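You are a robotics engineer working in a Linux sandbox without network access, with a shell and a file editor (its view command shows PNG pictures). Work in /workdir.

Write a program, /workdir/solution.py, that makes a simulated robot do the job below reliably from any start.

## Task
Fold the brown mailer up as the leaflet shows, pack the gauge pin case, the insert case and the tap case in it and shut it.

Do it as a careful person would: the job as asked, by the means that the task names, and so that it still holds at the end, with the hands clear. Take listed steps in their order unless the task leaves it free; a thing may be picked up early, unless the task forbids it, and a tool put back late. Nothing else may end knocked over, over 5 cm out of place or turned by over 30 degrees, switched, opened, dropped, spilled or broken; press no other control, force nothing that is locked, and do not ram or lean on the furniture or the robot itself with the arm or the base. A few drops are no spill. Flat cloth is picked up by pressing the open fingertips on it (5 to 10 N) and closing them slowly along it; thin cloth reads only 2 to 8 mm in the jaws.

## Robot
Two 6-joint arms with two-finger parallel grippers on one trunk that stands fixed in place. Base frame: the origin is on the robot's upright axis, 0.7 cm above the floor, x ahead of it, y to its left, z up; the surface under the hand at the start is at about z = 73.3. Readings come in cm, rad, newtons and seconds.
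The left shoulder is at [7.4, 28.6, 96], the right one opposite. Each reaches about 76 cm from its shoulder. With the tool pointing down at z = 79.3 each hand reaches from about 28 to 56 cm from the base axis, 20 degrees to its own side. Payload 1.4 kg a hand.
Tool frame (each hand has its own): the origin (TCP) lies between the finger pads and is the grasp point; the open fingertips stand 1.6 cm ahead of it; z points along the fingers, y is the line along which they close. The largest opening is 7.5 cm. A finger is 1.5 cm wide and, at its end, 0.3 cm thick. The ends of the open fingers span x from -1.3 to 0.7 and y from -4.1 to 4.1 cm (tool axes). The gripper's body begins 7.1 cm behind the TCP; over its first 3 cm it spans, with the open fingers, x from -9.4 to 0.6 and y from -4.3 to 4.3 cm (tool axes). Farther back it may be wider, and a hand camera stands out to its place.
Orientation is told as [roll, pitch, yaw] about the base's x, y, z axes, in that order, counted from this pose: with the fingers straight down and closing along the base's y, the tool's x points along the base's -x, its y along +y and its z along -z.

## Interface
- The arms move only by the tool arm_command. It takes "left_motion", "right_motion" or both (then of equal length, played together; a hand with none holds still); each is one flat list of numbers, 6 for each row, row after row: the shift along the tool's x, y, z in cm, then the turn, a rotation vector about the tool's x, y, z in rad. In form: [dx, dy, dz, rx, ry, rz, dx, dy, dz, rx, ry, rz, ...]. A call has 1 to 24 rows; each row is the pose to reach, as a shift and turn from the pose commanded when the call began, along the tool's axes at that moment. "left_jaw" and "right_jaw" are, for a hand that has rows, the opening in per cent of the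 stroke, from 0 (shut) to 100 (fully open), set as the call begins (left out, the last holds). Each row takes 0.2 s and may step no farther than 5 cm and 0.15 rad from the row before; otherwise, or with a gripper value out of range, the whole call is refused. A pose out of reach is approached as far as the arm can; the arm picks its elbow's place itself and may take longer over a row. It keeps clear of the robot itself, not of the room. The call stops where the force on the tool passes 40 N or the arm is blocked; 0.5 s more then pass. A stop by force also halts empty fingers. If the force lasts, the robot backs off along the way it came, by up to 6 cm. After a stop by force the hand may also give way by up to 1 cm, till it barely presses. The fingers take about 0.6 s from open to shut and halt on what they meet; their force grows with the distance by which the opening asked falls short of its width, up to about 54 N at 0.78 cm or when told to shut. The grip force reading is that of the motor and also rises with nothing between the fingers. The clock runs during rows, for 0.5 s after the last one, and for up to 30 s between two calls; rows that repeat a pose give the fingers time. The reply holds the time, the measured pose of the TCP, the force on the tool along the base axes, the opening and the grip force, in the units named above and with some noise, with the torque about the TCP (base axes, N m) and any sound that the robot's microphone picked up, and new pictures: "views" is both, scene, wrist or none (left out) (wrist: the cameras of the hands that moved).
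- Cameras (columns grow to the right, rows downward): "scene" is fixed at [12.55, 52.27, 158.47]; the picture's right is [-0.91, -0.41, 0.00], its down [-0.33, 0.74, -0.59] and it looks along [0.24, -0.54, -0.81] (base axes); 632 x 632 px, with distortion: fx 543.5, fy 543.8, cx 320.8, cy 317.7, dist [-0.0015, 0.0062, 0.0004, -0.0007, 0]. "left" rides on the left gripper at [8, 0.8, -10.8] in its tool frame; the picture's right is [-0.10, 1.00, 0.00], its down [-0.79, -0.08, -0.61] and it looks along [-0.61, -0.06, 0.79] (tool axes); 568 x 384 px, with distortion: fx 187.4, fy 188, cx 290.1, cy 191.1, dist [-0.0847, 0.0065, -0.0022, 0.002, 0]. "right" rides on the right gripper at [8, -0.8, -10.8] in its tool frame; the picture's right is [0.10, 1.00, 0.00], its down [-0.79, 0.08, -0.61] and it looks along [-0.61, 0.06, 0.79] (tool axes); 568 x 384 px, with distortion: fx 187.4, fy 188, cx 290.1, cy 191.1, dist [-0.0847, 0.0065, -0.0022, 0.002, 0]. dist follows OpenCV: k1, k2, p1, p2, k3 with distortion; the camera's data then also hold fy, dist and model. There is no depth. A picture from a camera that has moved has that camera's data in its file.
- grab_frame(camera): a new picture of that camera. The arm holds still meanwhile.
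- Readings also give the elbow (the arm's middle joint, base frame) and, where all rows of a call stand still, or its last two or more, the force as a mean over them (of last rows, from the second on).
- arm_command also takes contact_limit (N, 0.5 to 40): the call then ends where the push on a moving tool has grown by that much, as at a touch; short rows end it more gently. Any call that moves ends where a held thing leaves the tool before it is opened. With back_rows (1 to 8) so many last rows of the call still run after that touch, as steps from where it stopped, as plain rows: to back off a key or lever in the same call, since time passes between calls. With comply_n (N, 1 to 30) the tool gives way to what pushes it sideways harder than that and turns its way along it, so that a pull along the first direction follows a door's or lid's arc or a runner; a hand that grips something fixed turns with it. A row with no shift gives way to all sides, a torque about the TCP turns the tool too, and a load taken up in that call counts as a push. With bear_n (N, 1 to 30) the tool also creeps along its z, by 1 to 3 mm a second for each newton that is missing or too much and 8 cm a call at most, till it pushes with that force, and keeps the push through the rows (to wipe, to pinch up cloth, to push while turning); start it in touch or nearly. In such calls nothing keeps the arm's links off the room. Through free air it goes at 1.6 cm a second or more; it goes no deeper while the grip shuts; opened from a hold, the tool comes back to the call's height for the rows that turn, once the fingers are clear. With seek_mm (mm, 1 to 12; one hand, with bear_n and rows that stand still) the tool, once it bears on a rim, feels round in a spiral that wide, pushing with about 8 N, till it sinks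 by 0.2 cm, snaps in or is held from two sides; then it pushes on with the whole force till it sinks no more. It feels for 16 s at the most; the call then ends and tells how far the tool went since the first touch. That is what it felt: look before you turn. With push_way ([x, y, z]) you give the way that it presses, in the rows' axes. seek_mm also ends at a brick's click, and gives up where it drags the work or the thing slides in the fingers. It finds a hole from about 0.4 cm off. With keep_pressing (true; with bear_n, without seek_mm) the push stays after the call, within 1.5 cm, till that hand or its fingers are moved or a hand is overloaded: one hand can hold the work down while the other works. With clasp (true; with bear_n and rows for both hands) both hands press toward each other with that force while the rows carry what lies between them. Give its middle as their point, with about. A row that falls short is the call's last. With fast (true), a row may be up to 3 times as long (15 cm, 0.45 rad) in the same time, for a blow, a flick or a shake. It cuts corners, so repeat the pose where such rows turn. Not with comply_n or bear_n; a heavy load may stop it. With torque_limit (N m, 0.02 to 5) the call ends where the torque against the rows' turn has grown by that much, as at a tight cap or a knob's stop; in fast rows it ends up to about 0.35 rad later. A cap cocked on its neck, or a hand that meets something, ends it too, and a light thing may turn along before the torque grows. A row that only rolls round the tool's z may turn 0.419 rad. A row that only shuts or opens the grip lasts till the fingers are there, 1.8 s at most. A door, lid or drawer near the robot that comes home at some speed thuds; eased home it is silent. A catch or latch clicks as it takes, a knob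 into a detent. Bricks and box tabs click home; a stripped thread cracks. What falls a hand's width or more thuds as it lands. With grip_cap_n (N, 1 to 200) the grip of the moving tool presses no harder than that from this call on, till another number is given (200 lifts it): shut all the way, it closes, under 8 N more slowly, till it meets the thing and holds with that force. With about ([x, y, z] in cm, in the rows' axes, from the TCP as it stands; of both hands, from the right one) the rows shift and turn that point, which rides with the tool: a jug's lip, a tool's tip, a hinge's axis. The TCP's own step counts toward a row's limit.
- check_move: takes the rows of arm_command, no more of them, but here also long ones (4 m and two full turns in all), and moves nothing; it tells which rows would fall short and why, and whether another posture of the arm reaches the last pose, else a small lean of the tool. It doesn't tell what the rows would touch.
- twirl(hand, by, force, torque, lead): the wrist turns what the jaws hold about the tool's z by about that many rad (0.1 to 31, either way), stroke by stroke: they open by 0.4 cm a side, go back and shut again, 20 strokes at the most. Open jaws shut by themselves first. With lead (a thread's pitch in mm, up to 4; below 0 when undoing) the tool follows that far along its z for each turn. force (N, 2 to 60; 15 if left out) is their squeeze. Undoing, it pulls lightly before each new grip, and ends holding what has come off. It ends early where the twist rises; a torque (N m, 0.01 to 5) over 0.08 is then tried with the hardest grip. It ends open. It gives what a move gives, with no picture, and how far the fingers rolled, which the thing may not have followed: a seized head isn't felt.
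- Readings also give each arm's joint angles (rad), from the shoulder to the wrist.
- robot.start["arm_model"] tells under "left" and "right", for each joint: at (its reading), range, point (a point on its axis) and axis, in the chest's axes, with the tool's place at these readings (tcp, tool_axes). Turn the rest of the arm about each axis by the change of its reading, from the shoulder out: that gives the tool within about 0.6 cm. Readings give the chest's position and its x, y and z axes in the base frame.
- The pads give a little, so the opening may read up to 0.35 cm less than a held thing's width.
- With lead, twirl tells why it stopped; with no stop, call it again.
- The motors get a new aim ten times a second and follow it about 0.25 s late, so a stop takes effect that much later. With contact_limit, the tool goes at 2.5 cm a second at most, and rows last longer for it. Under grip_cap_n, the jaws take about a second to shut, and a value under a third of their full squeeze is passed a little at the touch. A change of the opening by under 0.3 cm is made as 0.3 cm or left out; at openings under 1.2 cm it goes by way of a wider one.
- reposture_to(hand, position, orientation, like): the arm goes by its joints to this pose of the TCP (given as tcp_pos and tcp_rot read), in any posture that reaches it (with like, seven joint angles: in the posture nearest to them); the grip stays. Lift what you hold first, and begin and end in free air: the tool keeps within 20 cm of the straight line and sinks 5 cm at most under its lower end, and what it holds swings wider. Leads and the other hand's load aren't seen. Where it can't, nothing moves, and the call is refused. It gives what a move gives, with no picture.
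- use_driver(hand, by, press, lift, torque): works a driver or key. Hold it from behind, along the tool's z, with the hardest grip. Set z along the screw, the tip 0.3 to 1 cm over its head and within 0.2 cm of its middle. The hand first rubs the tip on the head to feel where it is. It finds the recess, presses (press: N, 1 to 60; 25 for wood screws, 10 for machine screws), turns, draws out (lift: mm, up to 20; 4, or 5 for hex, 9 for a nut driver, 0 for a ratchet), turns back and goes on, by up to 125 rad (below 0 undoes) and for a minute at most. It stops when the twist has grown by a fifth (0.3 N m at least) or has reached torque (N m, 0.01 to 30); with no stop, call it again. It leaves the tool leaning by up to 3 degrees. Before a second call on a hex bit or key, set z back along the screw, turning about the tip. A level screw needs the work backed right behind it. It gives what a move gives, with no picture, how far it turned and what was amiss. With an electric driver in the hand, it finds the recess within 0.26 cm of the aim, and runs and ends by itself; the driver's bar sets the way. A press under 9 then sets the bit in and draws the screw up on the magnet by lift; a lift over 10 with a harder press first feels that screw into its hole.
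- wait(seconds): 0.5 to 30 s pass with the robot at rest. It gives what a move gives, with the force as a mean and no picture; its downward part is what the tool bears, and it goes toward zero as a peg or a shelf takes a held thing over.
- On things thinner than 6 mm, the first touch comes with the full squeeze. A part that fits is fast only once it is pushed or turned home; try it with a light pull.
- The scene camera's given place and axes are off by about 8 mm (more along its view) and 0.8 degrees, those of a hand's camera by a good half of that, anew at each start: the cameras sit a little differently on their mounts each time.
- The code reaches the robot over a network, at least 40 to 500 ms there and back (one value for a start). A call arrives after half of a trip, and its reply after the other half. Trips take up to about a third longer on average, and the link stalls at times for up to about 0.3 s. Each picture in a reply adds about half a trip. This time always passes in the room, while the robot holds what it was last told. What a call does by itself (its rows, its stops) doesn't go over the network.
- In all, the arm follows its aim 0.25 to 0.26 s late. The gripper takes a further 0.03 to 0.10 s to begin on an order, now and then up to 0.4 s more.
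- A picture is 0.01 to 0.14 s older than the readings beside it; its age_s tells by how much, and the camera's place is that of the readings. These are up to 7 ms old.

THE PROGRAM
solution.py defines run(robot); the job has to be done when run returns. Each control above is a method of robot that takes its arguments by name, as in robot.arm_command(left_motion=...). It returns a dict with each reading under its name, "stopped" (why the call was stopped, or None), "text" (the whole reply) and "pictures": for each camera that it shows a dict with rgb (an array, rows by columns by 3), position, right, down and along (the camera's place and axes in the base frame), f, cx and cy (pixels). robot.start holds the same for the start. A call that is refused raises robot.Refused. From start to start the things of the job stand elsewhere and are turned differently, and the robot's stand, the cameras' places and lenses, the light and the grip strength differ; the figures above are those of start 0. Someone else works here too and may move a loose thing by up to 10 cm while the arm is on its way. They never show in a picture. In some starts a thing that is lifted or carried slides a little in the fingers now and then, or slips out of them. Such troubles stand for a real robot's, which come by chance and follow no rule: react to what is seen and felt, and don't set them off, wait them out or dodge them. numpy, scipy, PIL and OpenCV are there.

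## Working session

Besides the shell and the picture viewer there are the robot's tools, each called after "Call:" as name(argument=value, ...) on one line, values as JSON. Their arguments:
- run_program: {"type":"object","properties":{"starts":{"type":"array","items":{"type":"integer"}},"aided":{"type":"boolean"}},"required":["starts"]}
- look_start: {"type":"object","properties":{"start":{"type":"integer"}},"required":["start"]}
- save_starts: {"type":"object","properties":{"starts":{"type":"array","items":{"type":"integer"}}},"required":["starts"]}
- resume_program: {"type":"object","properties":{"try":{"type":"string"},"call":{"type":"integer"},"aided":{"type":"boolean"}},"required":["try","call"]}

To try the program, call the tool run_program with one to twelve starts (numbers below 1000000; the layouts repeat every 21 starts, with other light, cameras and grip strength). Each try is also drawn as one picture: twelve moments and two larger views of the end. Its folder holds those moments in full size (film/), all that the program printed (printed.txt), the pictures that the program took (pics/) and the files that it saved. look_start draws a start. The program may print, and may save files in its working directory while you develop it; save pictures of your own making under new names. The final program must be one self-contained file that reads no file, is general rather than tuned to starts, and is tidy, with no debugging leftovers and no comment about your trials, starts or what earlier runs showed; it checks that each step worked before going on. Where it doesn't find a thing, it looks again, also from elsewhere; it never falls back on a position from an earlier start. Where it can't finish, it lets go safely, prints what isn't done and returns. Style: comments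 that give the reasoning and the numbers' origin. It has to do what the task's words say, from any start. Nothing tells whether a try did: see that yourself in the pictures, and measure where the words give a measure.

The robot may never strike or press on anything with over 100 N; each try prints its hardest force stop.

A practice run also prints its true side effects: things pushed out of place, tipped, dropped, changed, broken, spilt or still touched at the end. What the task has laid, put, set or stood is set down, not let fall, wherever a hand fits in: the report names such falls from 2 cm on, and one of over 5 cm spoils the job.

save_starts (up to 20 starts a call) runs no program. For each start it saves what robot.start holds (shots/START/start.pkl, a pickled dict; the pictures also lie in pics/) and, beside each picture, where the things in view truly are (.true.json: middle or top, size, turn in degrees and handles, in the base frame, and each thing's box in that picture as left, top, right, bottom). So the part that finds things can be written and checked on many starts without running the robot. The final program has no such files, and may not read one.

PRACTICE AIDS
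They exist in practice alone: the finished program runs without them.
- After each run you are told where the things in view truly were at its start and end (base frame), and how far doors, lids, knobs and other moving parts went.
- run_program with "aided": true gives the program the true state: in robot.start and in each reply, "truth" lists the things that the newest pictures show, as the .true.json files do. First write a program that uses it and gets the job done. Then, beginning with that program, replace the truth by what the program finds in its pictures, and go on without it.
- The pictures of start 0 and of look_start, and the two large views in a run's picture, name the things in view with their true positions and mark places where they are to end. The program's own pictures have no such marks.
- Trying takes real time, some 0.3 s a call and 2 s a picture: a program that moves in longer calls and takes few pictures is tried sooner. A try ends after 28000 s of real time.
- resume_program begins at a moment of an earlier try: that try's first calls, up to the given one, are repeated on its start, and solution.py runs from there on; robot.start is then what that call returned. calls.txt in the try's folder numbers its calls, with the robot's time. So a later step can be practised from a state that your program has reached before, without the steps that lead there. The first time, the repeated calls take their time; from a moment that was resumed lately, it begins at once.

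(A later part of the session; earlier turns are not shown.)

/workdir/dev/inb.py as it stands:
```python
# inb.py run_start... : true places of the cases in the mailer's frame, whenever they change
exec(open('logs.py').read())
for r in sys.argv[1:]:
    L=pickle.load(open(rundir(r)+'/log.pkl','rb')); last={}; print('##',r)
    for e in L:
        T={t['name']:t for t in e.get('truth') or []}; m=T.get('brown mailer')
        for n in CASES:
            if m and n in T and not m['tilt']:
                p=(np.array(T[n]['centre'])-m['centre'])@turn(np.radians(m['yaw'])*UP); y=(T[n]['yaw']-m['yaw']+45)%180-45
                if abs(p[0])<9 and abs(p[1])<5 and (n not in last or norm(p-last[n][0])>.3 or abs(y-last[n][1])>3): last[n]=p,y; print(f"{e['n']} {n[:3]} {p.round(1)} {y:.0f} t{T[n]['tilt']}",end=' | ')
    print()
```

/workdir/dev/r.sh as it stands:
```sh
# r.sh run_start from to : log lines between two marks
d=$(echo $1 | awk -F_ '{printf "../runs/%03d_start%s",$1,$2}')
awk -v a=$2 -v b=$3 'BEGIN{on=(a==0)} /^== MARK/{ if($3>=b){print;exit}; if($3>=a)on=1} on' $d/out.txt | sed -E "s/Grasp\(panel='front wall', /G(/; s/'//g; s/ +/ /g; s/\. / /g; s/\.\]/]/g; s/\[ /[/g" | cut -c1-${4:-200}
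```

Call:
run_program(starts=[18,19,8,10,15,1], aided=true)

```text
start 18: the program ran to its end; ended at 1755 s after 938 calls; force stops 0; side effects: none; picture: runs/059_start18/film.png
truly, at the start (base frame, cm): brown mailer middle [46.1, -0.8, 74.5], turned 3.0 degrees; gauge pin case middle [49.5, -36.2, 75.2], turned 54.0 degrees; brown mailer inside top [46.1, -0.4, 74.6], turned 3.0 degrees; insert case middle [40.2, 46.9, 75.1], turned 26.0 degrees; tap case middle [44.0, -21.7, 75.1], turned -62.0 degrees; brown mailer left lid wing middle [34.3, 15.1, 74.5], turned to 0.0 degrees (shut 90.0, open 0.0); brown mailer left back ear middle [33.8, 6.7, 74.5], turned to 0.0 degrees (shut 90.0, open 0.0); brown mailer left outer wall middle [33.3, -1.5, 74.5], turned to -0.0 degrees (shut 90.0, open 0.0); brown mailer left wall top middle [30.1, -1.7, 74.5], turned to -0.0 degrees (shut 90.0, open 0.0); brown mailer lid middle [45.1, 15.7, 74.5], turned to -0.0 degrees (shut 90.0, open 0.0); brown mailer left inner wall middle [26.9, -1.9, 74.5], turned to -0.0 degrees (shut 90.0, open 0.0); brown mailer back wall middle [45.6, 7.5, 74.5], turned to -0.0 degrees (shut 90.0, open 0.0); brown mailer tuck flap middle [44.7, 23.4, 74.5], turned to -0.0 degrees (shut 90.0, open 0.0); brown mailer left front ear middle [34.7, -9.6, 74.5], turned to -0.0 degrees (shut 90.0, open 0.0); brown mailer right lid wing middle [55.9, 16.3, 74.5], turned to 0.0 degrees (shut 90.0, open 0.0); brown mailer front wall middle [46.5, -9.0, 74.5], turned to 0.0 degrees (shut 90.0, open 0.0)
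truly, at the end (base frame, cm): brown mailer right wall top middle [35.7, -18.6, 80.3], turned to 85.8 degrees (shut 90.0, open 0.0); brown mailer right lid wing middle [35.9, -17.8, 77.9], turned to 91.6 degrees (shut 90.0, open 0.0); brown mailer lid middle [37.6, -9.3, 80.1], turned to 91.5 degrees (shut 90.0, open 0.0); brown mailer right inner wall middle [35.7, -18.3, 77.5], turned to 93.5 degrees (shut 90.0, open 0.0); brown mailer right outer wall middle [35.6, -19.0, 77.4], turned to 89.5 degrees (shut 90.0, open 0.0); brown mailer back wall middle [42.8, -10.3, 77.4], turned to 90.8 degrees (shut 90.0, open 0.0); brown mailer tuck flap middle [32.5, -8.3, 77.3], turned to 87.9 degrees (shut 90.0, open 0.0); brown mailer front wall middle [32.2, -8.2, 77.3], turned to 88.8 degrees (shut 90.0, open 0.0); brown mailer left wall top middle [39.4, 0.0, 80.3], turned to 85.8 degrees (shut 90.0, open 0.0); brown mailer left inner wall middle [39.3, -0.3, 77.5], turned to 93.5 degrees (shut 90.0, open 0.0); brown mailer left outer wall middle [39.4, 0.4, 77.4], turned to 89.5 degrees (shut 90.0, open 0.0)
truly, parts that move: brown mailer left lid wing turns from 90 (shut) to 0 (open) degrees: 0 at the start, -16.4 to 155.3 on the way, 88.9 at the end; brown mailer left back ear turns from 90 (shut) to 0 (open) degrees: 0 at the start, -27.3 to 153.3 on the way, 89.5 at the end; brown mailer left outer wall turns from 90 (shut) to 0 (open) degrees: -0 at the start, -0 to 90.5 on the way, 89.5 at the end; brown mailer left wall top turns from 90 (shut) to 0 (open) degrees: -0 at the start, -0.1 to 98.9 on the way, 85.8 at the end; brown mailer lid turns from 90 (shut) to 0 (open) degrees: -0 at the start, -24.8 to 91.5 on the way, 91.5 at the end; brown mailer left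 inner wall turns from 90 (shut) to 0 (open) degrees: -0 at the start, -0 to 95.1 on the way, 93.5 at the end; brown mailer back wall turns from 90 (shut) to 0 (open) degrees: -0 at the start, -0.1 to 148 on the way, 90.8 at the end; brown mailer tuck flap turns from 90 (shut) to 0 (open) degrees: -0 at the start, -14.3 to 116 on the way, 87.9 at the end

start 19: the program ran to its end; ended at 1961 s after 1135 calls; force stops 0; side effects: none; picture: runs/059_start19/film.png
truly, at the start (base frame, cm): brown mailer middle [54.4, 13.4, 73.2], turned 79.0 degrees; gauge pin case middle [74.8, -13.5, 73.9], turned 152.0 degrees; brown mailer inside top [54.1, 13.5, 73.3], turned 79.0 degrees; insert case middle [68.8, 40.6, 73.8], turned -118.0 degrees; tap case middle [49.3, -22.0, 73.8], turned 66.0 degrees; brown mailer tuck flap middle [30.7, 18.1, 73.2], turned to -0.0 degrees (shut 90.0, open 0.0); brown mailer lid middle [38.3, 16.6, 73.2], turned to -0.0 degrees (shut 90.0, open 0.0); brown mailer right lid wing middle [40.3, 27.2, 73.2], turned to 0.0 degrees (shut 90.0, open 0.0); brown mailer back wall middle [46.3, 15.0, 73.2], turned to -0.0 degrees (shut 90.0, open 0.0); brown mailer right back ear middle [48.7, 26.6, 73.2], turned to 0.0 degrees (shut 90.0, open 0.0); brown mailer left lid wing middle [36.2, 6.0, 73.2], turned to 0.0 degrees (shut 90.0, open 0.0); brown mailer left back ear middle [44.1, 3.3, 73.2], turned to 0.0 degrees (shut 90.0, open 0.0); brown mailer right outer wall middle [56.9, 25.9, 73.2], turned to -0.0 degrees (shut 90.0, open 0.0); brown mailer right wall top middle [57.5, 29.1, 73.2], turned to 0.0 degrees (shut 90.0, open 0.0); brown mailer right inner wall middle [58.1, 32.2, 73.2], turned to 0.0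 degrees (shut 90.0, open 0.0); brown mailer left outer wall middle [52.0, 0.9, 73.2], turned to -0.0 degrees (shut 90.0, open 0.0)
truly, at the end (base frame, cm): brown mailer middle [49.5, -3.9, 73.2], turned -162.0 degrees; brown mailer right wall top middle [40.4, -6.9, 79.0], turned to 87.8 degrees (shut 90.0, open 0.0); brown mailer right lid wing middle [41.2, -6.5, 77.5], turned to 91.1 degrees (shut 90.0, open 0.0); brown mailer right outer wall middle [40.1, -7.0, 76.1], turned to 89.5 degrees (shut 90.0, open 0.0); brown mailer lid middle [49.6, -4.1, 79.6], turned to 83.5 degrees (shut 90.0, open 0.0); brown mailer back wall middle [51.2, -9.0, 76.1], turned to 89.7 degrees (shut 90.0, open 0.0); brown mailer tuck flap middle [47.9, 0.9, 77.7], turned to 95.1 degrees (shut 90.0, open 0.0); brown mailer front wall middle [47.8, 1.2, 76.0], turned to 89.6 degrees (shut 90.0, open 0.0); brown mailer left wall top middle [58.5, -0.9, 79.0], turned to 87.1 degrees (shut 90.0, open 0.0); brown mailer left inner wall middle [58.2, -1.0, 76.2], turned to 92.2 degrees (shut 90.0, open 0.0); brown mailer left outer wall middle [58.8, -0.8, 76.1], turned to 89.5 degrees (shut 90.0, open 0.0)
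truly, parts that move: brown mailer tuck flap turns from 90 (shut) to 0 (open) degrees: -0 at the start, -15.4 to 118.8 on the way, 95.1 at the end; brown mailer lid turns from 90 (shut) to 0 (open) degrees: -0 at the start, -38.1 to 84.8 on the way, 83.5 at the end; brown mailer right lid wing turns from 90 (shut) to 0 (open) degrees: 0 at the start, -17.3 to 157.3 on the way, 91.1 at the end; brown mailer back wall turns from 90 (shut) to 0 (open) degrees: -0 at the start, -0.2 to 147.8 on the way, 89.7 at the end; brown mailer right back ear turns from 90 (shut) to 0 (open) degrees: 0 at the start, -27.4 to 147.8 on the way, 89.5 at the end; brown mailer left lid wing turns from 90 (shut) to 0 (open) degrees: 0 at the start, 0 to 156.4 on the way, 91.1 at the end; brown mailer left back ear turns from 90 (shut) to 0 (open) degrees: 0 at the start, -27.8 to 150.5 on the way, 89.5 at the end; brown mailer right outer wall turns from 90 (shut) to 0 (open) degrees: -0 at the start, -0 to 90.4 on the way, 89.5 at the end

start 8: the program ran to its end; ended at 1691 s after 895 calls; force stops 0; side effects: none; picture: runs/059_start8/film.png
truly, at the start (base frame, cm): brown mailer middle [50.5, 20.1, 75.1], turned 149.0 degrees; gauge pin case middle [54.7, -11.8, 75.8], turned 59.0 degrees; brown mailer inside top [50.2, 19.7, 75.3], turned 149.0 degrees; insert case middle [41.1, 57.1, 75.8], turned -113.0 degrees; tap case middle [43.3, -17.5, 75.8], turned -109.0 degrees; brown mailer right inner wall middle [34.1, 30.1, 75.1], turned to 0.0 degrees (shut 90.0, open 0.0); brown mailer right wall top middle [36.8, 28.4, 75.1], turned to 0.0 degrees (shut 90.0, open 0.0); brown mailer tuck flap middle [37.8, -0.6, 75.1], turned to -0.0 degrees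 (shut 90.0, open 0.0); brown mailer right outer wall middle [39.6, 26.7, 75.1], turned to -0.0 degrees (shut 90.0, open 0.0); brown mailer right back ear middle [36.1, 19.3, 75.1], turned to 0.0 degrees (shut 90.0, open 0.0); brown mailer right lid wing middle [32.6, 11.7, 75.1], turned to 0.0 degrees (shut 90.0, open 0.0); brown mailer lid middle [41.9, 6.1, 75.1], turned to -0.0 degrees (shut 90.0, open 0.0); brown mailer right front ear middle [44.6, 33.2, 75.1], turned to -0.0 degrees (shut 90.0, open 0.0); brown mailer left lid wing middle [51.1, 0.4, 75.1], turned to 0.0 degrees (shut 90.0, open 0.0); brown mailer back wall middle [46.1, 13.0, 75.1], turned to -0.0 degrees (shut 90.0, open 0.0); brown mailer front wall middle [54.8, 27.1, 75.1], turned to 0.0 degrees (shut 90.0, open 0.0)
truly, at the end (base frame, cm): brown mailer right wall top middle [40.6, -17.2, 80.9], turned to 85.0 degrees (shut 90.0, open 0.0); brown mailer right lid wing middle [41.3, -16.7, 78.6], turned to 91.2 degrees (shut 90.0, open 0.0); brown mailer right outer wall middle [40.3, -17.4, 78.0], turned to 89.5 degrees (shut 90.0, open 0.0); brown mailer lid middle [47.6, -10.8, 80.7], turned to 91.4 degrees (shut 90.0, open 0.0); brown mailer front wall middle [43.9, -6.8, 78.0], turned to 89.3 degrees (shut 90.0, open 0.0); brown mailer back wall middle [51.2, -14.7, 78.0], turned to 91.1 degrees (shut 90.0, open 0.0); brown mailer left wall top middle [54.6, -4.3, 80.9], turned to 86.6 degrees (shut 90.0, open 0.0); brown mailer left inner wall middle [54.3, -4.6, 78.1], turned to 92.7 degrees (shut 90.0, open 0.0); brown mailer left outer wall middle [54.9, -4.1, 78.0], turned to 89.5 degrees (shut 90.0, open 0.0)
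truly, parts that move: brown mailer right inner wall turns from 90 (shut) to 0 (open) degrees: 0 at the start, 0 to 96.4 on the way, 94.2 at the end; brown mailer right wall top turns from 90 (shut) to 0 (open) degrees: 0 at the start, 0 to 99.2 on the way, 85 at the end; brown mailer tuck flap turns from 90 (shut) to 0 (open) degrees: -0 at the start, -13.6 to 121.7 on the way, 88.2 at the end; brown mailer right outer wall turns from 90 (shut) to 0 (open) degrees: -0 at the start, -0.1 to 90.5 on the way, 89.5 at the end; brown mailer right back ear turns from 90 (shut) to 0 (open) degrees: 0 at the start, -27.3 to 152.2 on the way, 89.5 at the end; brown mailer right lid wing turns from 90 (shut) to 0 (open) degrees: 0 at the start, -17.7 to 156.1 on the way, 91.2 at the end; brown mailer lid turns from 90 (shut) to 0 (open) degrees: -0 at the start, -36.5 to 91.4 on the way, 91.4 at the end; brown mailer right front ear turns from 90 (shut) to 0 (open) degrees: -0 at the start, -49.4 to 150.3 on the way, 89.5 at the end

start 10: the program ran to its end; ended at 1427 s after 900 calls; force stops 1, the hardest at 40 N; side effects: none; picture: runs/059_start10/film.png
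truly, at the start (base frame, cm): brown mailer middle [42.4, 4.8, 73.7], turned -71.0 degrees; gauge pin case middle [37.5, -19.7, 74.4], turned -54.0 degrees; brown mailer inside top [42.8, 4.9, 73.8], turned -71.0 degrees; insert case middle [49.0, 45.1, 74.3], turned 170.0 degrees; tap case middle [56.7, -22.7, 74.3], turned -79.0 degrees; brown mailer left front ear middle [30.9, 13.4, 73.7], turned to -0.0 degrees (shut 90.0, open 0.0); brown mailer left wall top middle [37.3, 19.9, 73.7], turned to 0.0 degrees (shut 90.0, open 0.0); brown mailer left outer wall middle [38.3, 16.8, 73.7], turned to -0.0 degrees (shut 90.0, open 0.0); brown mailer left inner wall middle [36.2, 22.9, 73.7], turned to 0.0 degrees (shut 90.0, open 0.0); brown mailer front wall middle [34.6, 2.1, 73.7], turned to 0.0 degrees (shut 90.0, open 0.0); brown mailer left back ear middle [46.3, 18.6, 73.7], turned to 0.0 degrees (shut 90.0, open 0.0); brown mailer back wall middle [50.3, 7.5, 73.7], turned to -0.0 degrees (shut 90.0, open 0.0); brown mailer left lid wing middle [54.5, 20.3, 73.7], turned to 0.0 degrees (shut 90.0, open 0.0); brown mailer right front ear middle [38.5, -9.1, 73.7], turned to -0.0 degrees (shut 90.0, open 0.0); brown mailer right outer wall middle [46.5, -7.3, 73.7], turned to -0.0 degrees (shut 90.0, open 0.0); brown mailer lid middle [58.0, 10.1, 73.7], turned to -0.0 degrees (shut 90.0, open 0.0)
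truly, at the end (base frame, cm): brown mailer left wall top middle [33.6, 7.6, 79.5], turned to 83.8 degrees (shut 90.0, open 0.0); brown mailer right wall top middle [42.4, -9.2, 79.5], turned to 82.9 degrees (shut 90.0, open 0.0); brown mailer left lid wing middle [34.1, 6.9, 77.1], turned to 90.0 degrees (shut 90.0, open 0.0); brown mailer left outer wall middle [33.4, 7.9, 76.6], turned to 89.5 degrees (shut 90.0, open 0.0); brown mailer left inner wall middle [33.8, 7.3, 76.7], turned to 95.5 degrees (shut 90.0, open 0.0); brown mailer right outer wall middle [42.6, -9.5, 76.6], turned to 89.6 degrees (shut 90.0, open 0.0); brown mailer right inner wall middle [42.3, -8.9, 76.7], turned to 96.3 degrees (shut 90.0, open 0.0); brown mailer lid middle [38.1, -0.8, 79.2], turned to 91.5 degrees (shut 90.0, open 0.0); brown mailer front wall middle [33.2, -3.3, 76.5], turned to 89.4 degrees (shut 90.0, open 0.0); brown mailer back wall middle [42.8, 1.7, 76.6], turned to 91.1 degrees (shut 90.0, open 0.0)
truly, parts that move: brown mailer left front ear turns from 90 (shut) to 0 (open) degrees: -0 at the start, -42.3 to 151 on the way, 89.5 at the end; brown mailer left wall top turns from 90 (shut) to 0 (open) degrees: 0 at the start, 0 to 99.4 on the way, 83.8 at the end; brown mailer left outer wall turns from 90 (shut) to 0 (open) degrees: -0 at the start, -0 to 90.4 on the way, 89.5 at the end; brown mailer left inner wall turns from 90 (shut) to 0 (open) degrees: 0 at the start, 0 to 98.3 on the way, 95.5 at the end; brown mailer front wall turns from 90 (shut) to 0 (open) degrees: 0 at the start, 0 to 151.8 on the way, 89.4 at the end; brown mailer left back ear turns from 90 (shut) to 0 (open) degrees: 0 at the start, -41.8 to 150.3 on the way, 89.5 at the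 end; brown mailer back wall turns from 90 (shut) to 0 (open) degrees: -0 at the start, -0 to 150.9 on the way, 91.1 at the end; brown mailer left lid wing turns from 90 (shut) to 0 (open) degrees: 0 at the start, -32.5 to 155.3 on the way, 90 at the end

start 15: the program ran to its end; ended at 1660 s after 859 calls; force stops 0; side effects: none; picture: runs/059_start15/film.png
truly, at the start (base frame, cm): brown mailer middle [40.2, 11.8, 73.1], turned -53.0 degrees; gauge pin case middle [44.2, -20.1, 73.8], turned -37.0 degrees; brown mailer inside top [40.6, 12.1, 73.3], turned -53.0 degrees; insert case middle [47.8, 54.9, 73.8], turned 158.0 degrees; tap case middle [48.0, -11.5, 73.8], turned -2.0 degrees; brown mailer left wall top middle [30.6, 24.6, 73.1], turned to 0.0 degrees (shut 90.0, open 0.0); brown mailer left outer wall middle [32.6, 22.0, 73.1], turned to -0.0 degrees (shut 90.0, open 0.0); brown mailer left inner wall middle [28.7, 27.2, 73.1], turned to 0.0 degrees (shut 90.0, open 0.0); brown mailer front wall middle [33.6, 6.9, 73.1], turned to 0.0 degrees (shut 90.0, open 0.0); brown mailer left back ear middle [39.6, 26.2, 73.1], turned to 0.0 degrees (shut 90.0, open 0.0); brown mailer right front ear middle [40.8, -2.5, 73.1], turned to -0.0 degrees (shut 90.0, open 0.0); brown mailer left front ear middle [26.6, 16.4, 73.1], turned to -0.0 degrees (shut 90.0, open 0.0); brown mailer left lid wing middle [46.9, 30.4, 73.1], turned to 0.0 degrees (shut 90.0, open 0.0); brown mailer back wall middle [46.9, 16.8, 73.1], turned to -0.0 degrees (shut 90.0, open 0.0); brown mailer right outer wall middle [47.9, 1.7, 73.1], turned to -0.0 degrees (shut 90.0, open 0.0); brown mailer right wall top middle [49.8, -0.9, 73.1], turned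 to 0.0 degrees (shut 90.0, open 0.0)
truly, at the end (base frame, cm): brown mailer right wall top middle [40.7, -13.6, 79.0], turned to 88.6 degrees (shut 90.0, open 0.0); brown mailer left wall top middle [38.6, 5.3, 79.0], turned to 87.0 degrees (shut 90.0, open 0.0); brown mailer right lid wing middle [40.7, -12.7, 76.6], turned to 93.3 degrees (shut 90.0, open 0.0); brown mailer right outer wall middle [40.7, -14.0, 76.1], turned to 89.5 degrees (shut 90.0, open 0.0); brown mailer right inner wall middle [40.7, -13.3, 76.1], turned to 90.7 degrees (shut 90.0, open 0.0); brown mailer left outer wall middle [38.5, 5.6, 76.1], turned to 89.5 degrees (shut 90.0, open 0.0); brown mailer left inner wall middle [38.6, 4.9, 76.1], turned to 92.3 degrees (shut 90.0, open 0.0); brown mailer lid middle [39.7, -4.2, 78.7], turned to 91.4 degrees (shut 90.0, open 0.0); brown mailer front wall middle [34.2, -4.8, 76.0], turned to 89.3 degrees (shut 90.0, open 0.0); brown mailer back wall middle [45.0, -3.6, 76.1], turned to 91.1 degrees (shut 90.0, open 0.0)
truly, parts that move: brown mailer left wall top turns from 90 (shut) to 0 (open) degrees: 0 at the start, -0.1 to 99.2 on the way, 87 at the end; brown mailer left outer wall turns from 90 (shut) to 0 (open) degrees: -0 at the start, -0 to 90.5 on the way, 89.5 at the end; brown mailer left inner wall turns from 90 (shut) to 0 (open) degrees: 0 at the start, 0 to 93.8 on the way, 92.3 at the end; brown mailer front wall turns from 90 (shut) to 0 (open) degrees: 0 at the start, 0 to 151.7 on the way, 89.3 at the end; brown mailer left back ear turns from 90 (shut) to 0 (open) degrees: 0 at the start, -25.8 to 153.4 on the way, 89.5 at the end; brown mailer right front ear turns from 90 (shut) to 0 (open) degrees: -0 at the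 start, -41.9 to 150.3 on the way, 89.5 at the end; brown mailer left front ear turns from 90 (shut) to 0 (open) degrees: -0 at the start, -41.9 to 148.1 on the way, 89.5 at the end; brown mailer left lid wing turns from 90 (shut) to 0 (open) degrees: 0 at the start, -16.2 to 157.2 on the way, 89 at the end

start 1: the program ran to its end; ended at 1393 s after 826 calls; force stops 0; side effects: none; picture: runs/059_start1/film.png
truly, at the start (base frame, cm): brown mailer middle [41.6, -2.5, 73.4], turned -35.0 degrees; gauge pin case middle [40.9, -23.6, 74.1], turned -95.0 degrees; brown mailer inside top [41.9, -2.2, 73.6], turned -35.0 degrees; insert case middle [30.0, 29.3, 74.1], turned -68.0 degrees; tap case middle [64.5, -28.1, 74.1], turned 48.0 degrees; brown mailer left back ear middle [36.7, 11.0, 73.4], turned to 0.0 degrees (shut 90.0, open 0.0); brown mailer left wall top middle [28.6, 6.8, 73.4], turned to 0.0 degrees (shut 90.0, open 0.0); brown mailer left inner wall middle [26.0, 8.6, 73.4], turned to 0.0 degrees (shut 90.0, open 0.0); brown mailer left outer wall middle [31.2, 4.9, 73.4], turned to -0.0 degrees (shut 90.0, open 0.0); brown mailer left lid wing middle [42.3, 17.2, 73.4], turned to 0.0 degrees (shut 90.0, open 0.0); brown mailer left front ear middle [27.2, -2.3, 73.4], turned to -0.0 degrees (shut 90.0, open 0.0); brown mailer back wall middle [46.4, 4.3, 73.4], turned to -0.0 degrees (shut 90.0, open 0.0); brown mailer lid middle [51.1, 10.9, 73.4], turned to -0.0 degrees (shut 90.0, open 0.0); brown mailer front wall middle [36.8, -9.2, 73.4], turned to 0.0 degrees (shut 90.0, open 0.0); brown mailer tuck flap middle [55.6, 17.3, 73.4], turned to -0.0 degrees (shut 90.0, open 0.0); brown mailer right front ear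 middle [46.6, -16.0, 73.4], turned to -0.0 degrees (shut 90.0, open 0.0)
truly, at the end (base frame, cm): brown mailer middle [42.9, -11.0, 73.4], turned -96.0 degrees; brown mailer right wall top middle [41.9, -20.5, 79.3], turned to 83.5 degrees (shut 90.0, open 0.0); brown mailer lid middle [42.9, -11.0, 79.0], turned to 91.2 degrees (shut 90.0, open 0.0); brown mailer right lid wing middle [42.1, -19.7, 76.9], turned to 89.9 degrees (shut 90.0, open 0.0); brown mailer right inner wall middle [42.0, -20.1, 76.5], turned to 95.8 degrees (shut 90.0, open 0.0); brown mailer right outer wall middle [41.9, -20.8, 76.4], turned to 89.6 degrees (shut 90.0, open 0.0); brown mailer front wall middle [37.5, -10.5, 76.3], turned to 89.1 degrees (shut 90.0, open 0.0); brown mailer tuck flap middle [37.8, -10.5, 76.2], turned to 88.3 degrees (shut 90.0, open 0.0); brown mailer back wall middle [48.2, -11.6, 76.4], turned to 91.3 degrees (shut 90.0, open 0.0); brown mailer left wall top middle [43.8, -1.6, 79.3], turned to 86.6 degrees (shut 90.0, open 0.0); brown mailer left inner wall middle [43.8, -1.9, 76.4], turned to 92.6 degrees (shut 90.0, open 0.0); brown mailer left outer wall middle [43.9, -1.2, 76.4], turned to 89.5 degrees (shut 90.0, open 0.0)
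truly, parts that move: brown mailer left back ear turns from 90 (shut) to 0 (open) degrees: 0 at the start, -42.5 to 147.9 on the way, 89.5 at the end; brown mailer left wall top turns from 90 (shut) to 0 (open) degrees: 0 at the start, 0 to 99.2 on the way, 86.6 at the end; brown mailer left inner wall turns from 90 (shut) to 0 (open) degrees: 0 at the start, 0 to 94.8 on the way, 92.6 at the end; brown mailer left outer wall turns from 90 (shut) to 0 (open) degrees: -0 at the start, -0.3 to 90.5 on the way, 89.5 at the end; brown mailer left lid wing turns from 90 (shut) to 0 (open) degrees: 0 at the start, -31.5 to 156.3 on the way, 89.5 at the end; brown mailer left front ear turns from 90 (shut) to 0 (open) degrees: -0 at the start, -19.8 to 147.9 on the way, 89.5 at the end; brown mailer back wall turns from 90 (shut) to 0 (open) degrees: -0 at the start, -0.7 to 151.2 on the way, 91.3 at the end; brown mailer lid turns from 90 (shut) to 0 (open) degrees: -0 at the start, -36.6 to 91.2 on the way, 91.2 at the end
```

```bash
cd /workdir/dev && cat s.sh q.sh && sh s.sh 059 | cut -c1-200 | head -80; python3 inb.py 059_start18 059_start19 059_start8 059_start10 059_start15 059_start1 2>&1 | tail -30
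```

```text
# s.sh run : one line per mark / trouble
for d in ../runs/$(printf %03d $1)_start${2:-*}; do echo "#### $d"; awk '/^== MARK/{w=$4;for(i=5;i<=NF-4;i++)w=w" "$i; gsub(/fold the |lock the |the | case| pin/,"",w); printf "%s:%s | ",$3,w; next} /^  (drag|carry|fetch)/{printf "%s ",$1;next} /^  !!/{printf "\n%s\n",substr($0,1,150);next} /^TROUBLE/{sub(/TROUBLE [0-9]+ ..carry_out., /,"");gsub(/\x27/,"");print " <" $0;next} /^[A-Za-z]/{printf "\n   %s",substr($0,1,150)} /^  File/{print}' $d/out.txt | grep -v '^$' | uniq -c | sed 's/^ *1 //'; done
# q.sh run_start : compact log without wall angles
d=$(echo $1 | awk -F_ '{printf "../runs/%03d_start%s",$1,$2}')
sed -E "s/Grasp\(panel='front wall', /G(/; s/'//g; s/ +/ /g; s/\. / /g; s/\.\]/]/g; s/\[ /[/g; s/ (R|L)(FE|BE|OW|WT|IW)=[^ ]*//g" $d/out.txt | cut -c1-${2:-150}
#### ../runs/005_start20
Traceback (most recent call last):
  File "/workdir/dev/inb.py", line 4, in <module>
    L=pickle.load(open(rundir(r)+'/log.pkl','rb')); last={}; print('##',r)
                       ~~~~~~^^^
  File "<string>", line 6, in rundir
IndexError: list index out of ranges.sh: line 2: printf: 059: invalid octal number
awk: fatal: cannot open file `../runs/005_start20/out.txt' for reading: No such file or directory
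```

```bash
cd /workdir/dev && sh s.sh 59 | cut -c1-700 | head -120; python3 inb.py 59_18 59_19 59_8 59_10 59_15 59_1 2>&1 | tail -40
```

```text
#### ../runs/059_start1
21:find mailer | 48:pry front wall up | drag 103:front wall | carry 179:back wall | carry 246:left front ear | 285:left back ear | 328:right front ear | 375:right back ear | 
  !! 446 None heard: click, click
454:left side wall | 
  !! 495 None heard: click, click
503:right side wall | 
   pack the gauge pin case: the right hand has missed the gauge pin case <pack, pick_up]
553:pack gauge | carry 600:pack insert | carry 659:pack tap | carry carry 720:left lid wing | carry 761:right lid wing | 799:tuck flap | 826:shut lid | 
   DONE826:end | 
#### ../runs/059_start10
21:find mailer | drag 
  !! 67 stopped in row 2 (left hand): the force on the tool passed its limit at 40 N (the readings are from after the stop); the commanded pose is now
   pry the front wall up: the left hand was stopped <pry, follow]
102:pry front wall up | 127:front wall | carry 201:back wall | carry 280:left front ear | 321:left back ear | 364:right front ear | 405:right back ear | 
  !! 483 None heard: click, click
491:left side wall | 
  !! 527 None heard: click, click
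535:right side wall | 570:pack gauge | carry 614:pack insert | 644:pack insert | 679:pack insert | carry 739:pack tap | 760:left lid wing | carry 807:right lid wing | 850:tuck flap | carry 899:shut lid | 
   DONE900:end | 
#### ../runs/059_start15
21:find mailer | drag 62:pry front wall up | 85:front wall | carry 184:back wall | carry 254:left front ear | 299:left back ear | 334:right front ear | carry 397:right back ear | 
  !! 480 None heard: click, click
488:left side wall | 
  !! 522 None heard: click, click
530:right side wall | 570:pack gauge | carry 
   pack the insert case: the insert case has slipped out <pack, seat_in_jaws]
654:pack insert | carry 709:pack tap | carry 747:left lid wing | carry 789:right lid wing | 826:tuck flap | 859:shut lid | 
   DONE859:end | 
#### ../runs/059_start18
21:find mailer | 23:find insert | drag drag 72:pry front wall up | 101:pry front wall up | 122:front wall | carry 199:back wall | carry 274:left front ear | 318:left back ear | 358:right front ear | 402:right back ear | 
  !! 482 None heard: click, click
490:left side wall | 
  !! 526 stopped in row 4 (right hand): the held thing left the tool; the commanded pose is now the measured one
  !! 528 None heard: click, click
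536:right side wall | 571:pack gauge | carry 627:pack insert | carry 683:pack tap | carry 727:left lid wing | carry 771:right lid wing | 807:tuck flap | 
  !! 841 stopped in row 15 (right hand): the held thing left the tool; the commanded pose is now the measured one
852:shut lid | 881:shut lid | 910:shut lid | 938:shut lid | 
   DONE938:end | 
#### ../runs/059_start19
21:find mailer | drag 73:pry front wall up | drag 108:front wall | carry 185:back wall | carry 245:left front ear | 293:left front ear | carry 360:left back ear | 406:right front ear | 451:right back ear | 
  !! 521 None heard: click, click
529:left side wall | 
  !! 564 None heard: click, click
572:right side wall | fetch 617:pack gauge | carry 673:pack insert | carry 724:pack tap | carry 770:left lid wing | carry 813:right lid wing | carry 872:tuck flap | carry 924:shut lid | 954:shut lid | 985:shut lid | 1017:shut lid | 1050:shut lid | 1082:shut lid | 1110:shut lid | carry 
   shut the lid: the left hand has missed the card <shut_lid, arrange, carry, pinch]
   GAVE UP shut the lid1135:end | 
#### ../runs/059_start8
21:find mailer | 23:find insert | 50:pry front wall up | drag 85:front wall | carry 176:back wall | carry 253:left front ear | carry 314:left back ear | 359:right front ear | carry 424:right back ear | 
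  !! 493 None heard: click, click
501:left side wall | 
  !! 537 stopped in row 4 (right hand): the held thing left the tool; the commanded pose is now the measured one
  !! 539 None heard: click, click
547:right side wall | 586:pack gauge | carry 642:pack insert | carry 692:pack tap | carry 735:left lid wing | carry 780:right lid wing | carry 847:tuck flap | carry 895:shut lid | 
   DONE895:end | 
## 59_18
561 gau [4.1 1.3 8.1] 90 t12 | 563 gau [4.3 1.2 7.8] 90 t13 | 564 gau [5.1 1.1 1.4] 90 t12 | 565 gau [5.2 1.1 1. ] 90 t0 | 616 ins [-2.8  0.7  7.8] -1 t12 | 617 ins [-3.1  0.9  7.9] -1 t13 | 619 ins [-2.2  1.6  1.4] 0 t13 | 620 ins [-2.2  1.6  0.9] 0 t0 | 671 tap [-3.5 -1.2  7.9] 0 t3 | 673 tap [-3.4 -1.5  7.7] 0 t3 | 675 tap [-3.5 -1.4  7.4] 0 t4 | 676 tap [-3.7 -1.4  2.6] 0 t2 | 677 tap [-3.6 -2.1  1.4] -1 t90 | 847 tap [-3.7 -2.5  1.4] 1 t90 | 918 gau [5.3 0.8 1. ] 90 t0 | 
## 59_19
604 gau [ 4.5 -0.8  7.7] 91 t13 | 605 gau [ 4.3 -0.3  7.9] 91 t13 | 606 gau [3.7 0.2 8.1] 91 t11 | 607 gau [ 4.4 -0.6  7.4] 91 t13 | 608 gau [ 4.2 -0.3  7.7] 91 t12 | 609 gau [5.  0.  1.4] 91 t12 | 610 gau [5.1 0.  1. ] 91 t0 | 663 ins [-2.6  1.4  8.1] 0 t23 | 665 gau [5.4 0.  1. ] 88 t0 | 665 ins [-1.7  2.2  1.7] 0 t23 | 666 ins [-1.7  2.1  0.9] 2 t0 | 713 tap [-3.1 -1.9  7. ] 0 t5 | 714 tap [-3.2 -2.   6.7] 1 t7 | 716 tap [-3.7 -1.6  1.1] 1 t3 | 717 ins [-1.5  2.6  0.9] -3 t0 | 737 gau [5.8 0.1 1. ] 86 t0 | 737 ins [-1.2  3.   0.9] -4 t0 | 888 gau [6.  0.3 1. ] 85 t0 | 948 gau [5.9 0.6 1. ] 86 t0 | 1011 gau [6.1 1.1 1. ] 87 t0 | 
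## 59_8
575 gau [4.3 0.9 7.7] 90 t13 | 578 gau [4.7 1.1 1.5] 90 t12 | 579 gau [4.8 1.1 1. ] 91 t0 | 630 ins [-3.7  0.8  8.2] 0 t13 | 631 ins [-3.1  1.1  8.5] 0 t13 | 632 ins [-3.2  1.1  8.2] 0 t13 | 633 ins [-3.6  1.   8.2] 0 t13 | 635 ins [-2.6  1.7  1.4] -1 t14 | 636 ins [-2.6  1.9  1. ] 0 t0 | 655 gau [4.8 1.5 1. ] 91 t0 | 681 tap [-3.3 -1.9  8.4] 0 t3 | 682 tap [-3.1 -2.1  7.6] 0 t3 | 684 tap [-2.9 -2.1  1. ] 0 t3 | 685 ins [-2.5  2.2  1. ] 0 t0 | 703 gau [5.2 1.6 1. ] 90 t0 | 703 ins [-1.9  3.3  1. ] 0 t0 | 704 gau [5.5 1.6 1. ] 90 t0 | 704 ins [-1.6  3.2  1. ] 0 t0 | 704 tap [-2.8 -1.8  1. ] -1 t0 | 
## 59_10
561 gau [4.3 0.1 7.6] 90 t12 | 562 gau [4.2 0.1 1.3] 90 t11 | 563 gau [4.4 0.1 1. ] 90 t0 | 564 gau [4.7 0.1 1. ] 92 t0 | 670 ins [-3.3  1.   7.9] -1 t13 | 672 ins [-2.4  1.9  1.4] -1 t14 | 673 ins [-2.4  1.8  0.9] -1 t0 | 726 tap [-3.  -1.3  8. ] 0 t3 | 727 tap [-2.7 -1.4  7.8] 0 t3 | 731 tap [-2.7 -1.6  2.4] 0 t3 | 732 tap [-2.8 -1.7  0.9] 0 t0 | 
## 59_15
557 gau [4.5 0.6 8. ] 89 t13 | 562 gau [5.2 0.6 1.5] 90 t12 | 563 gau [5.3 0.6 1. ] 90 t0 | 641 ins [-2.8  1.3  8.3] 0 t14 | 646 ins [-1.8  2.   1.5] 0 t14 | 647 ins [-1.8  2.1  1. ] -1 t0 | 696 tap [-3.3 -1.5  7.9] -1 t3 | 697 tap [-2.9 -1.6  7.8] -2 t3 | 698 tap [-2.8 -1.7  7.3] -2 t4 | 701 tap [-2.4 -1.9  1.1] -1 t3 | 702 ins [-1.8  2.5  1. ] -2 t0 | 
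## 59_1
543 gau [4.4 0.4 7.3] 90 t12 | 546 gau [4.4 0.9 1.5] 90 t11 | 547 gau [4.8 1.  1. ] 90 t0 | 548 gau [5.1 0.9 1. ] 93 t0 | 588 ins [-3.5  0.7  7.9] 0 t13 | 589 ins [-3.2  1.   8.1] 0 t14 | 593 ins [-2.   1.9  1.5] 0 t14 | 594 ins [-2.   1.9  1. ] -1 t0 | 647 tap [-2.8 -1.6  8.4] 1 t3 | 648 tap [-3.1 -1.7  7.2] 1 t4 | 649 tap [-2.6 -1.6  8.3] 1 t4 | 651 tap [-2.8 -1.8  7.9] 1 t4 | 652 tap [-2.1 -1.9  1.2] 1 t4 | 653 gau [5.3 0.9 1. ] 89 t0 | 653 ins [-1.8  2.5  1. ] -4 t0 | 671 tap [-2.1 -1.6  1. ] -1 t0 | 
```

```bash
cd /workdir/dev && sh r.sh 59_19 872 1020 170 | head -120
```

```text
== MARK 872 fold the tuck flap t 1433.3 cpu 61
 carry right {slant: 75, along: -4, camera: 1} [48 -8 -150.01] goal [48 -8 -150.01]
 889 r carried at [-7.5 0.9 3.3] err [0.5 -0.1 -0.1] [0 -1 1] F [9 -8 1] T [-5 -5 21] w 0.24
 >> 895 carried 0.82 [48.5 -8.1 73.2] -148 | 48.5 -8.4 73.2 -149.0 0 FW=91/90 BW=89/90 LID=-6/-7 TF=68/68 RFE=89/90? RBE=84/90? ROW=89/90 RWT=85/88 RIW=93/91 RLW=90/91? L
 lid right {lean: 20, camera: 1, firm: 3.5}
 909 r at [0.2 6.4 17.9] err [0.1 -0.2 -0.1] [-0 -0 -0] F [-9 4 2] T [2 -10 5] w 6.03
 910 r at [0.1 3.7 16.9] err [0.1 -0.2 0.1] [-0 0 0] F [-7 3 2] T [-5 -2 1] w 5.73
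 911 r at [0.1 1.1 15.2] err [0.1 -0.4 0 ] [-0 -0 0] F [-8 2 2] T [-10 0 10] w 5.43
 912 r at [0.2 -0.7 13 ] err [0.2 -0.5 -0.2] [-0 -0 0] F [-1 1 5] T [-1 -5 8] w 5.13
 913 r at [0.3 -0.3 12 ] err [0.2 -0 -0.3] [0 -1 -0] F [-1 -0 7] T [6 -10 2] w 4.38
 914 r at [0.3 -1.7 10.6] err [0.2 -0.5 0 ] [-0 -0 0] F [2 0 6] T [3 -10 6] w 3.87
 915 r at [0.2 -3.7 6.5] err [0.2 -0.9 -0.2] [-1 -1 1] F [7 1 6] T [-7 -12 3] w 3.84
 916 r at [0.1 -4 6.4] err [0.1 -0.7 -0.2] [-1 0 1] F [-7 -4 2] T [13 -1 -1] w 4.11
 917 r at [0.1 -4.3 6.8] err [0.1 -0.4 0.2] [0 0 1] F [-6 -1 2] T [17 -6 -5] w 4.92
 918 r at [0.3 -4.5 6.8] err [0.2 -0.1 0.6] [1 -0 1] F [2 -1 14] T [33 -13 -7] w 5.79
 >> 924 0.81 [48.4 -8 73.2] -148 | 48.4 -8.2 73.2 -149.0 0 FW=91/90 BW=89/90 LID=79/81 TF=100/97 RFE=89/90? RBE=84/90? ROW=89/90 RWT=85/88 RIW=93/91 RLW=90/91 LFE=91/90? 
== MARK 924 shut the lid t 1533.3 cpu 64
 >> 928 recovered 0.78 [48.3 -8 73.2] -148 | 48.4 -8.2 73.2 -149.0 0 FW=91/90 BW=89/90 LID=80/81 TF=100/97 RFE=89/90? RBE=84/90? ROW=89/90 RWT=85/88 RIW=93/91? RLW=90/91 
 lid right {lean: 20, camera: 1, firm: 4.0}
 939 r at [-0.2 -3.4 6.6] err [-0.2 -0 0.8] [0 1 -0] F [1 -1 5] T [-15 -7 5] w 4.71
 940 r at [0.6 -2.9 7.8] err [0.5 0.2 -0.6] [1 -1 -0] F [-8 -3 -1] T [6 8 -5] w 4.71
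 941 r at [0.7 -2 9.8] err [0.6 0 -1 ] [0 -2 -0] F [-0 -0 -4] T [3 6 -10] w 5.01
 942 r at [0.8 -0.6 12 ] err [0.8 -0.3 -1.2] [-0 -2 0] F [2 -1 -1] T [6 6 -7] w 5.01
 943 r at [1.5 -0.1 10.5] err [1.4 0.2 -1.7] [1 -4 -0] F [-0 -0 1] T [-4 -5 -5] w 4.5
 944 r at [1.5 -1.3 9.6] err [1.4 -0 -1.1] [-0 -3 0] F [3 2 4] T [-9 -7 8] w 3.9
 945 r at [1 -2.5 8.9] err [0.9 0.3 2.2] [4 -3 1] F [8 1 11] T [-5 -24 4] w 3.84
 946 r at [0.9 -2 8.6] err [0.9 1.3 2 ] [4 -1 0] F [-3 -1 10] T [6 -21 -4] w 4.17
 947 r at [1 -1.5 8.1] err [1 2.4 1.5] [5 -2 -1] F [-2 2 10] T [-2 -3 1] w 4.83
 948 r at [0.5 -2.1 7.4] err [0.5 2.3 1.2] [4 -1 -1] F [8 3 19] T [-40 -5 10] w 5.76
 >> 954 0.80 [48.7 -6.5 73.2] -149 | 48.8 -6.8 73.2 -150.0 0 FW=91/90 BW=89/91 LID=83/80 TF=66/98 RFE=89/90 RBE=84/90? ROW=89/90 RWT=85/88 RIW=93/91 RLW=90/91 LFE=91/90? 
== MARK 954 shut the lid t 1596.9 cpu 66
 >> 958 recovered 0.79 [48.7 -6.5 73.2] -149 | 48.8 -6.8 73.2 -150.0 0 FW=91/90 BW=89/91 LID=83/80 TF=71/98 RFE=89/90? RBE=84/90? ROW=89/90 RWT=85/88 RIW=94/91? RLW=90/91
 lid right {lean: 20, camera: 1, firm: 4.5}
 970 r at [-0.2 -4.2 6.1] err [-0.3 -0 0.3] [-0 1 -0] F [-0 -1 3] T [5 -5 -7] w 5.82
 971 r at [0 -3.4 8.2] err [-0 0.1 -0.3] [0 -0 -0] F [-8 -2 -2] T [-1 10 -8] w 5.52
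 972 r at [0.6 -2.2 9.9] err [0.6 0 -1.1] [0 -1 0] F [-1 -2 -3] T [4 3 -8] w 5.52
 973 r at [0.9 -0.7 11.7] err [0.8 -0.5 -1.5] [-0 -3 0] F [0 -1 -2] T [6 8 -8] w 5.13
 974 r at [1.2 0.1 10.5] err [1.2 0.4 -1.7] [1 -3 -0] F [-0 -1 3] T [-5 -6 -0] w 4.53
 975 r at [0.8 -1.7 9.7] err [0.7 -0.4 -1 ] [-1 -2 0] F [4 1 2] T [-6 -6 9] w 3.81
 976 r at [0.6 -3.2 8.9] err [0.6 -0.4 2.2] [3 -2 2] F [8 0 11] T [-3 -24 7] w 3.78
 977 r at [0.6 -2.7 8.5] err [0.6 0.7 1.9] [3 -1 0] F [-1 -1 9] T [-3 -2 -2] w 4.11
 978 r at [0.6 -2.3 8.1] err [0.6 1.7 1.5] [4 -1 -1] F [-4 1 8] T [-4 -12 -1] w 4.86
 979 r at [0.2 -3.1 7.4] err [0.2 1.4 1.3] [2 -0 -0] F [4 2 17] T [-40 -8 10] w 5.73
 >> 985 0.79 [48.1 -5.3 73.2] -155 | 48.2 -5.6 73.2 -155.0 0 FW=91/90 BW=89/91 LID=83/81 TF=66/97 RFE=89/90 RBE=84/90? ROW=89/90 RWT=85/88 RIW=94/91 RLW=90/91 LFE=91/90? 
== MARK 985 shut the lid t 1661.3 cpu 68
 >> 989 recovered 0.72 [48.1 -5.3 73.2] -154 | 48.2 -5.6 73.2 -155.0 0 FW=91/90 BW=89/91 LID=83/81 TF=67/97 RFE=89/90? RBE=84/90? ROW=89/90 RWT=85/88 RIW=94/91? RLW=90/91
 lid right {lean: 20, camera: 1, firm: 5.0}
 1002 r at [-0.1 -4.3 6 ] err [-0.1 -0.1 0.2] [-0 0 0] F [-0 -1 2] T [4 -5 -1] w 6.06
 1003 r at [0 -3.4 8.3] err [-0 0.2 -0.2] [0 -0 -1] F [-7 -3 -1] T [6 3 -9] w 5.76
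 1004 r at [0.3 -1.8 10.1] err [0.3 0.5 -0.9] [1 -1 -1] F [-8 -1 -1] T [-2 4 -7] w 5.46
 1005 r at [1 -0.4 11.7] err [0.9 -0.2 -1.5] [0 -3 -0] F [-1 -1 -4] T [5 4 -8] w 5.07
 1006 r at [1.4 0.5 10.2] err [1.3 0.8 -2.1] [2 -4 -0] F [-0 -0 3] T [-8 -8 -7] w 4.47
 1007 r at [0.7 -1.6 9.6] err [0.6 -0.3 -1 ] [-0 -2 1] F [8 2 -0] T [-4 4 4] w 3.87
 1008 r at [0.5 -3.1 8.9] err [0.5 -0.4 2.3] [2 -1 2] F [10 4 10] T [-12 -13 6] w 3.81
 1009 r at [0.5 -2.7 8.5] err [0.5 0.7 1.9] [3 -1 0] F [-5 -3 8] T [-2 -10 -5] w 4.14
 1010 r at [0.5 -2.2 8.2] err [0.5 1.7 1.6] [4 -1 -1] F [-5 1 8] T [-2 -11 -3] w 4.89
 1011 r at [0.2 -2.9 7.4] err [0.1 1.5 1.3] [2 -0 -0] F [2 3 16] T [-35 -12 3] w 5.76
 >> 1017 0.80 [48 -3.9 73.2] -154 | 48.1 -4.2 73.2 -155.0 0 FW=91/90 BW=89/91 LID=83/81 TF=66/97 RFE=89/90 RBE=84/90? ROW=89/90 RWT=85/88 RIW=94/91 RLW=90/91 LFE=91/90? L
== MARK 1017 shut the lid t 1726.7 cpu 70
 >> 1021 recovered 0.70 [48 -3.9 73.2] -154 | 48.1 -4.2 73.2 -155.0 0 FW=91/90 BW=89/91 LID=83/81 TF=66/97 RFE=89/90? RBE=84/90? ROW=89/90 RWT=85/88 RIW=94/91? RLW=90/91 
 lid right {lean: 20, camera: 1, firm: 5.5}
 1035 r at [-0.1 -4.3 6 ] err [-0.2 -0.1 0.2] [0 0 -0] F [0 0 2] T [-1 -5 -1] w 6.09
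 1036 r at [0.4 -3.5 8.1] err [0.3 0.2 -0.4] [1 -1 -0] F [-7 -2 -1] T [4 -4 -9] w 5.7
 1037 r at [0.8 -1.9 9.8] err [0.8 0.4 -1.1] [1 -2 -0] F [-8 -2 -1] T [5 -5 -7] w 5.4
 1038 r at [1 -0.4 11.5] err [0.9 -0.2 -1.7] [0 -3 0] F [-2 -1 -4] T [5 6 -8] w 5.1
 1039 r at [1.6 0.6 9.9] err [1.6 0.9 -2.4] [2 -5 -0] F [-1 -1 3] T [-9 -7 -1] w 4.5
 1040 r at [0.8 -1.5 9.4] err [0.8 -0.2 -1.2] [-0 -2 0] F [9 3 -1] T [-8 2 5] w 3.9
 1041 r at [0.6 -3 8.7] err [0.5 -0.2 2.1] [3 -1 2] F [11 4 9] T [-7 -14 4] w 3.84
 1042 r at [0.6 -2.6 8.3] err [0.6 0.7 1.7] [3 -1 0] F [-6 -2 8] T [5 -7 -2] w 4.17
 1043 r at [0.6 -2.2 8 ] err [0.5 1.7 1.4] [4 -1 -0] F [-3 3 7] T [0 -9 -2] w 4.83
 1044 r at [0.6 -2.2 7.3] err [0.6 2.3 1.2] [4 -1 -1] F [5 5 18] T [-36 -13 6] w 5.76
 >> 1050 0.79 [47.8 -3.4 73.2] -155 | 47.9 -3.6 73.2 -156.0 0 FW=91/90 BW=90/91 LID=83/82 TF=66/97 RFE=89/90 RBE=84/90? ROW=89/90 RWT=85/88 RIW=94/91 RLW=90/91 LFE=91/90?
== MARK 1050 shut the lid t 1794.8 cpu 72
```

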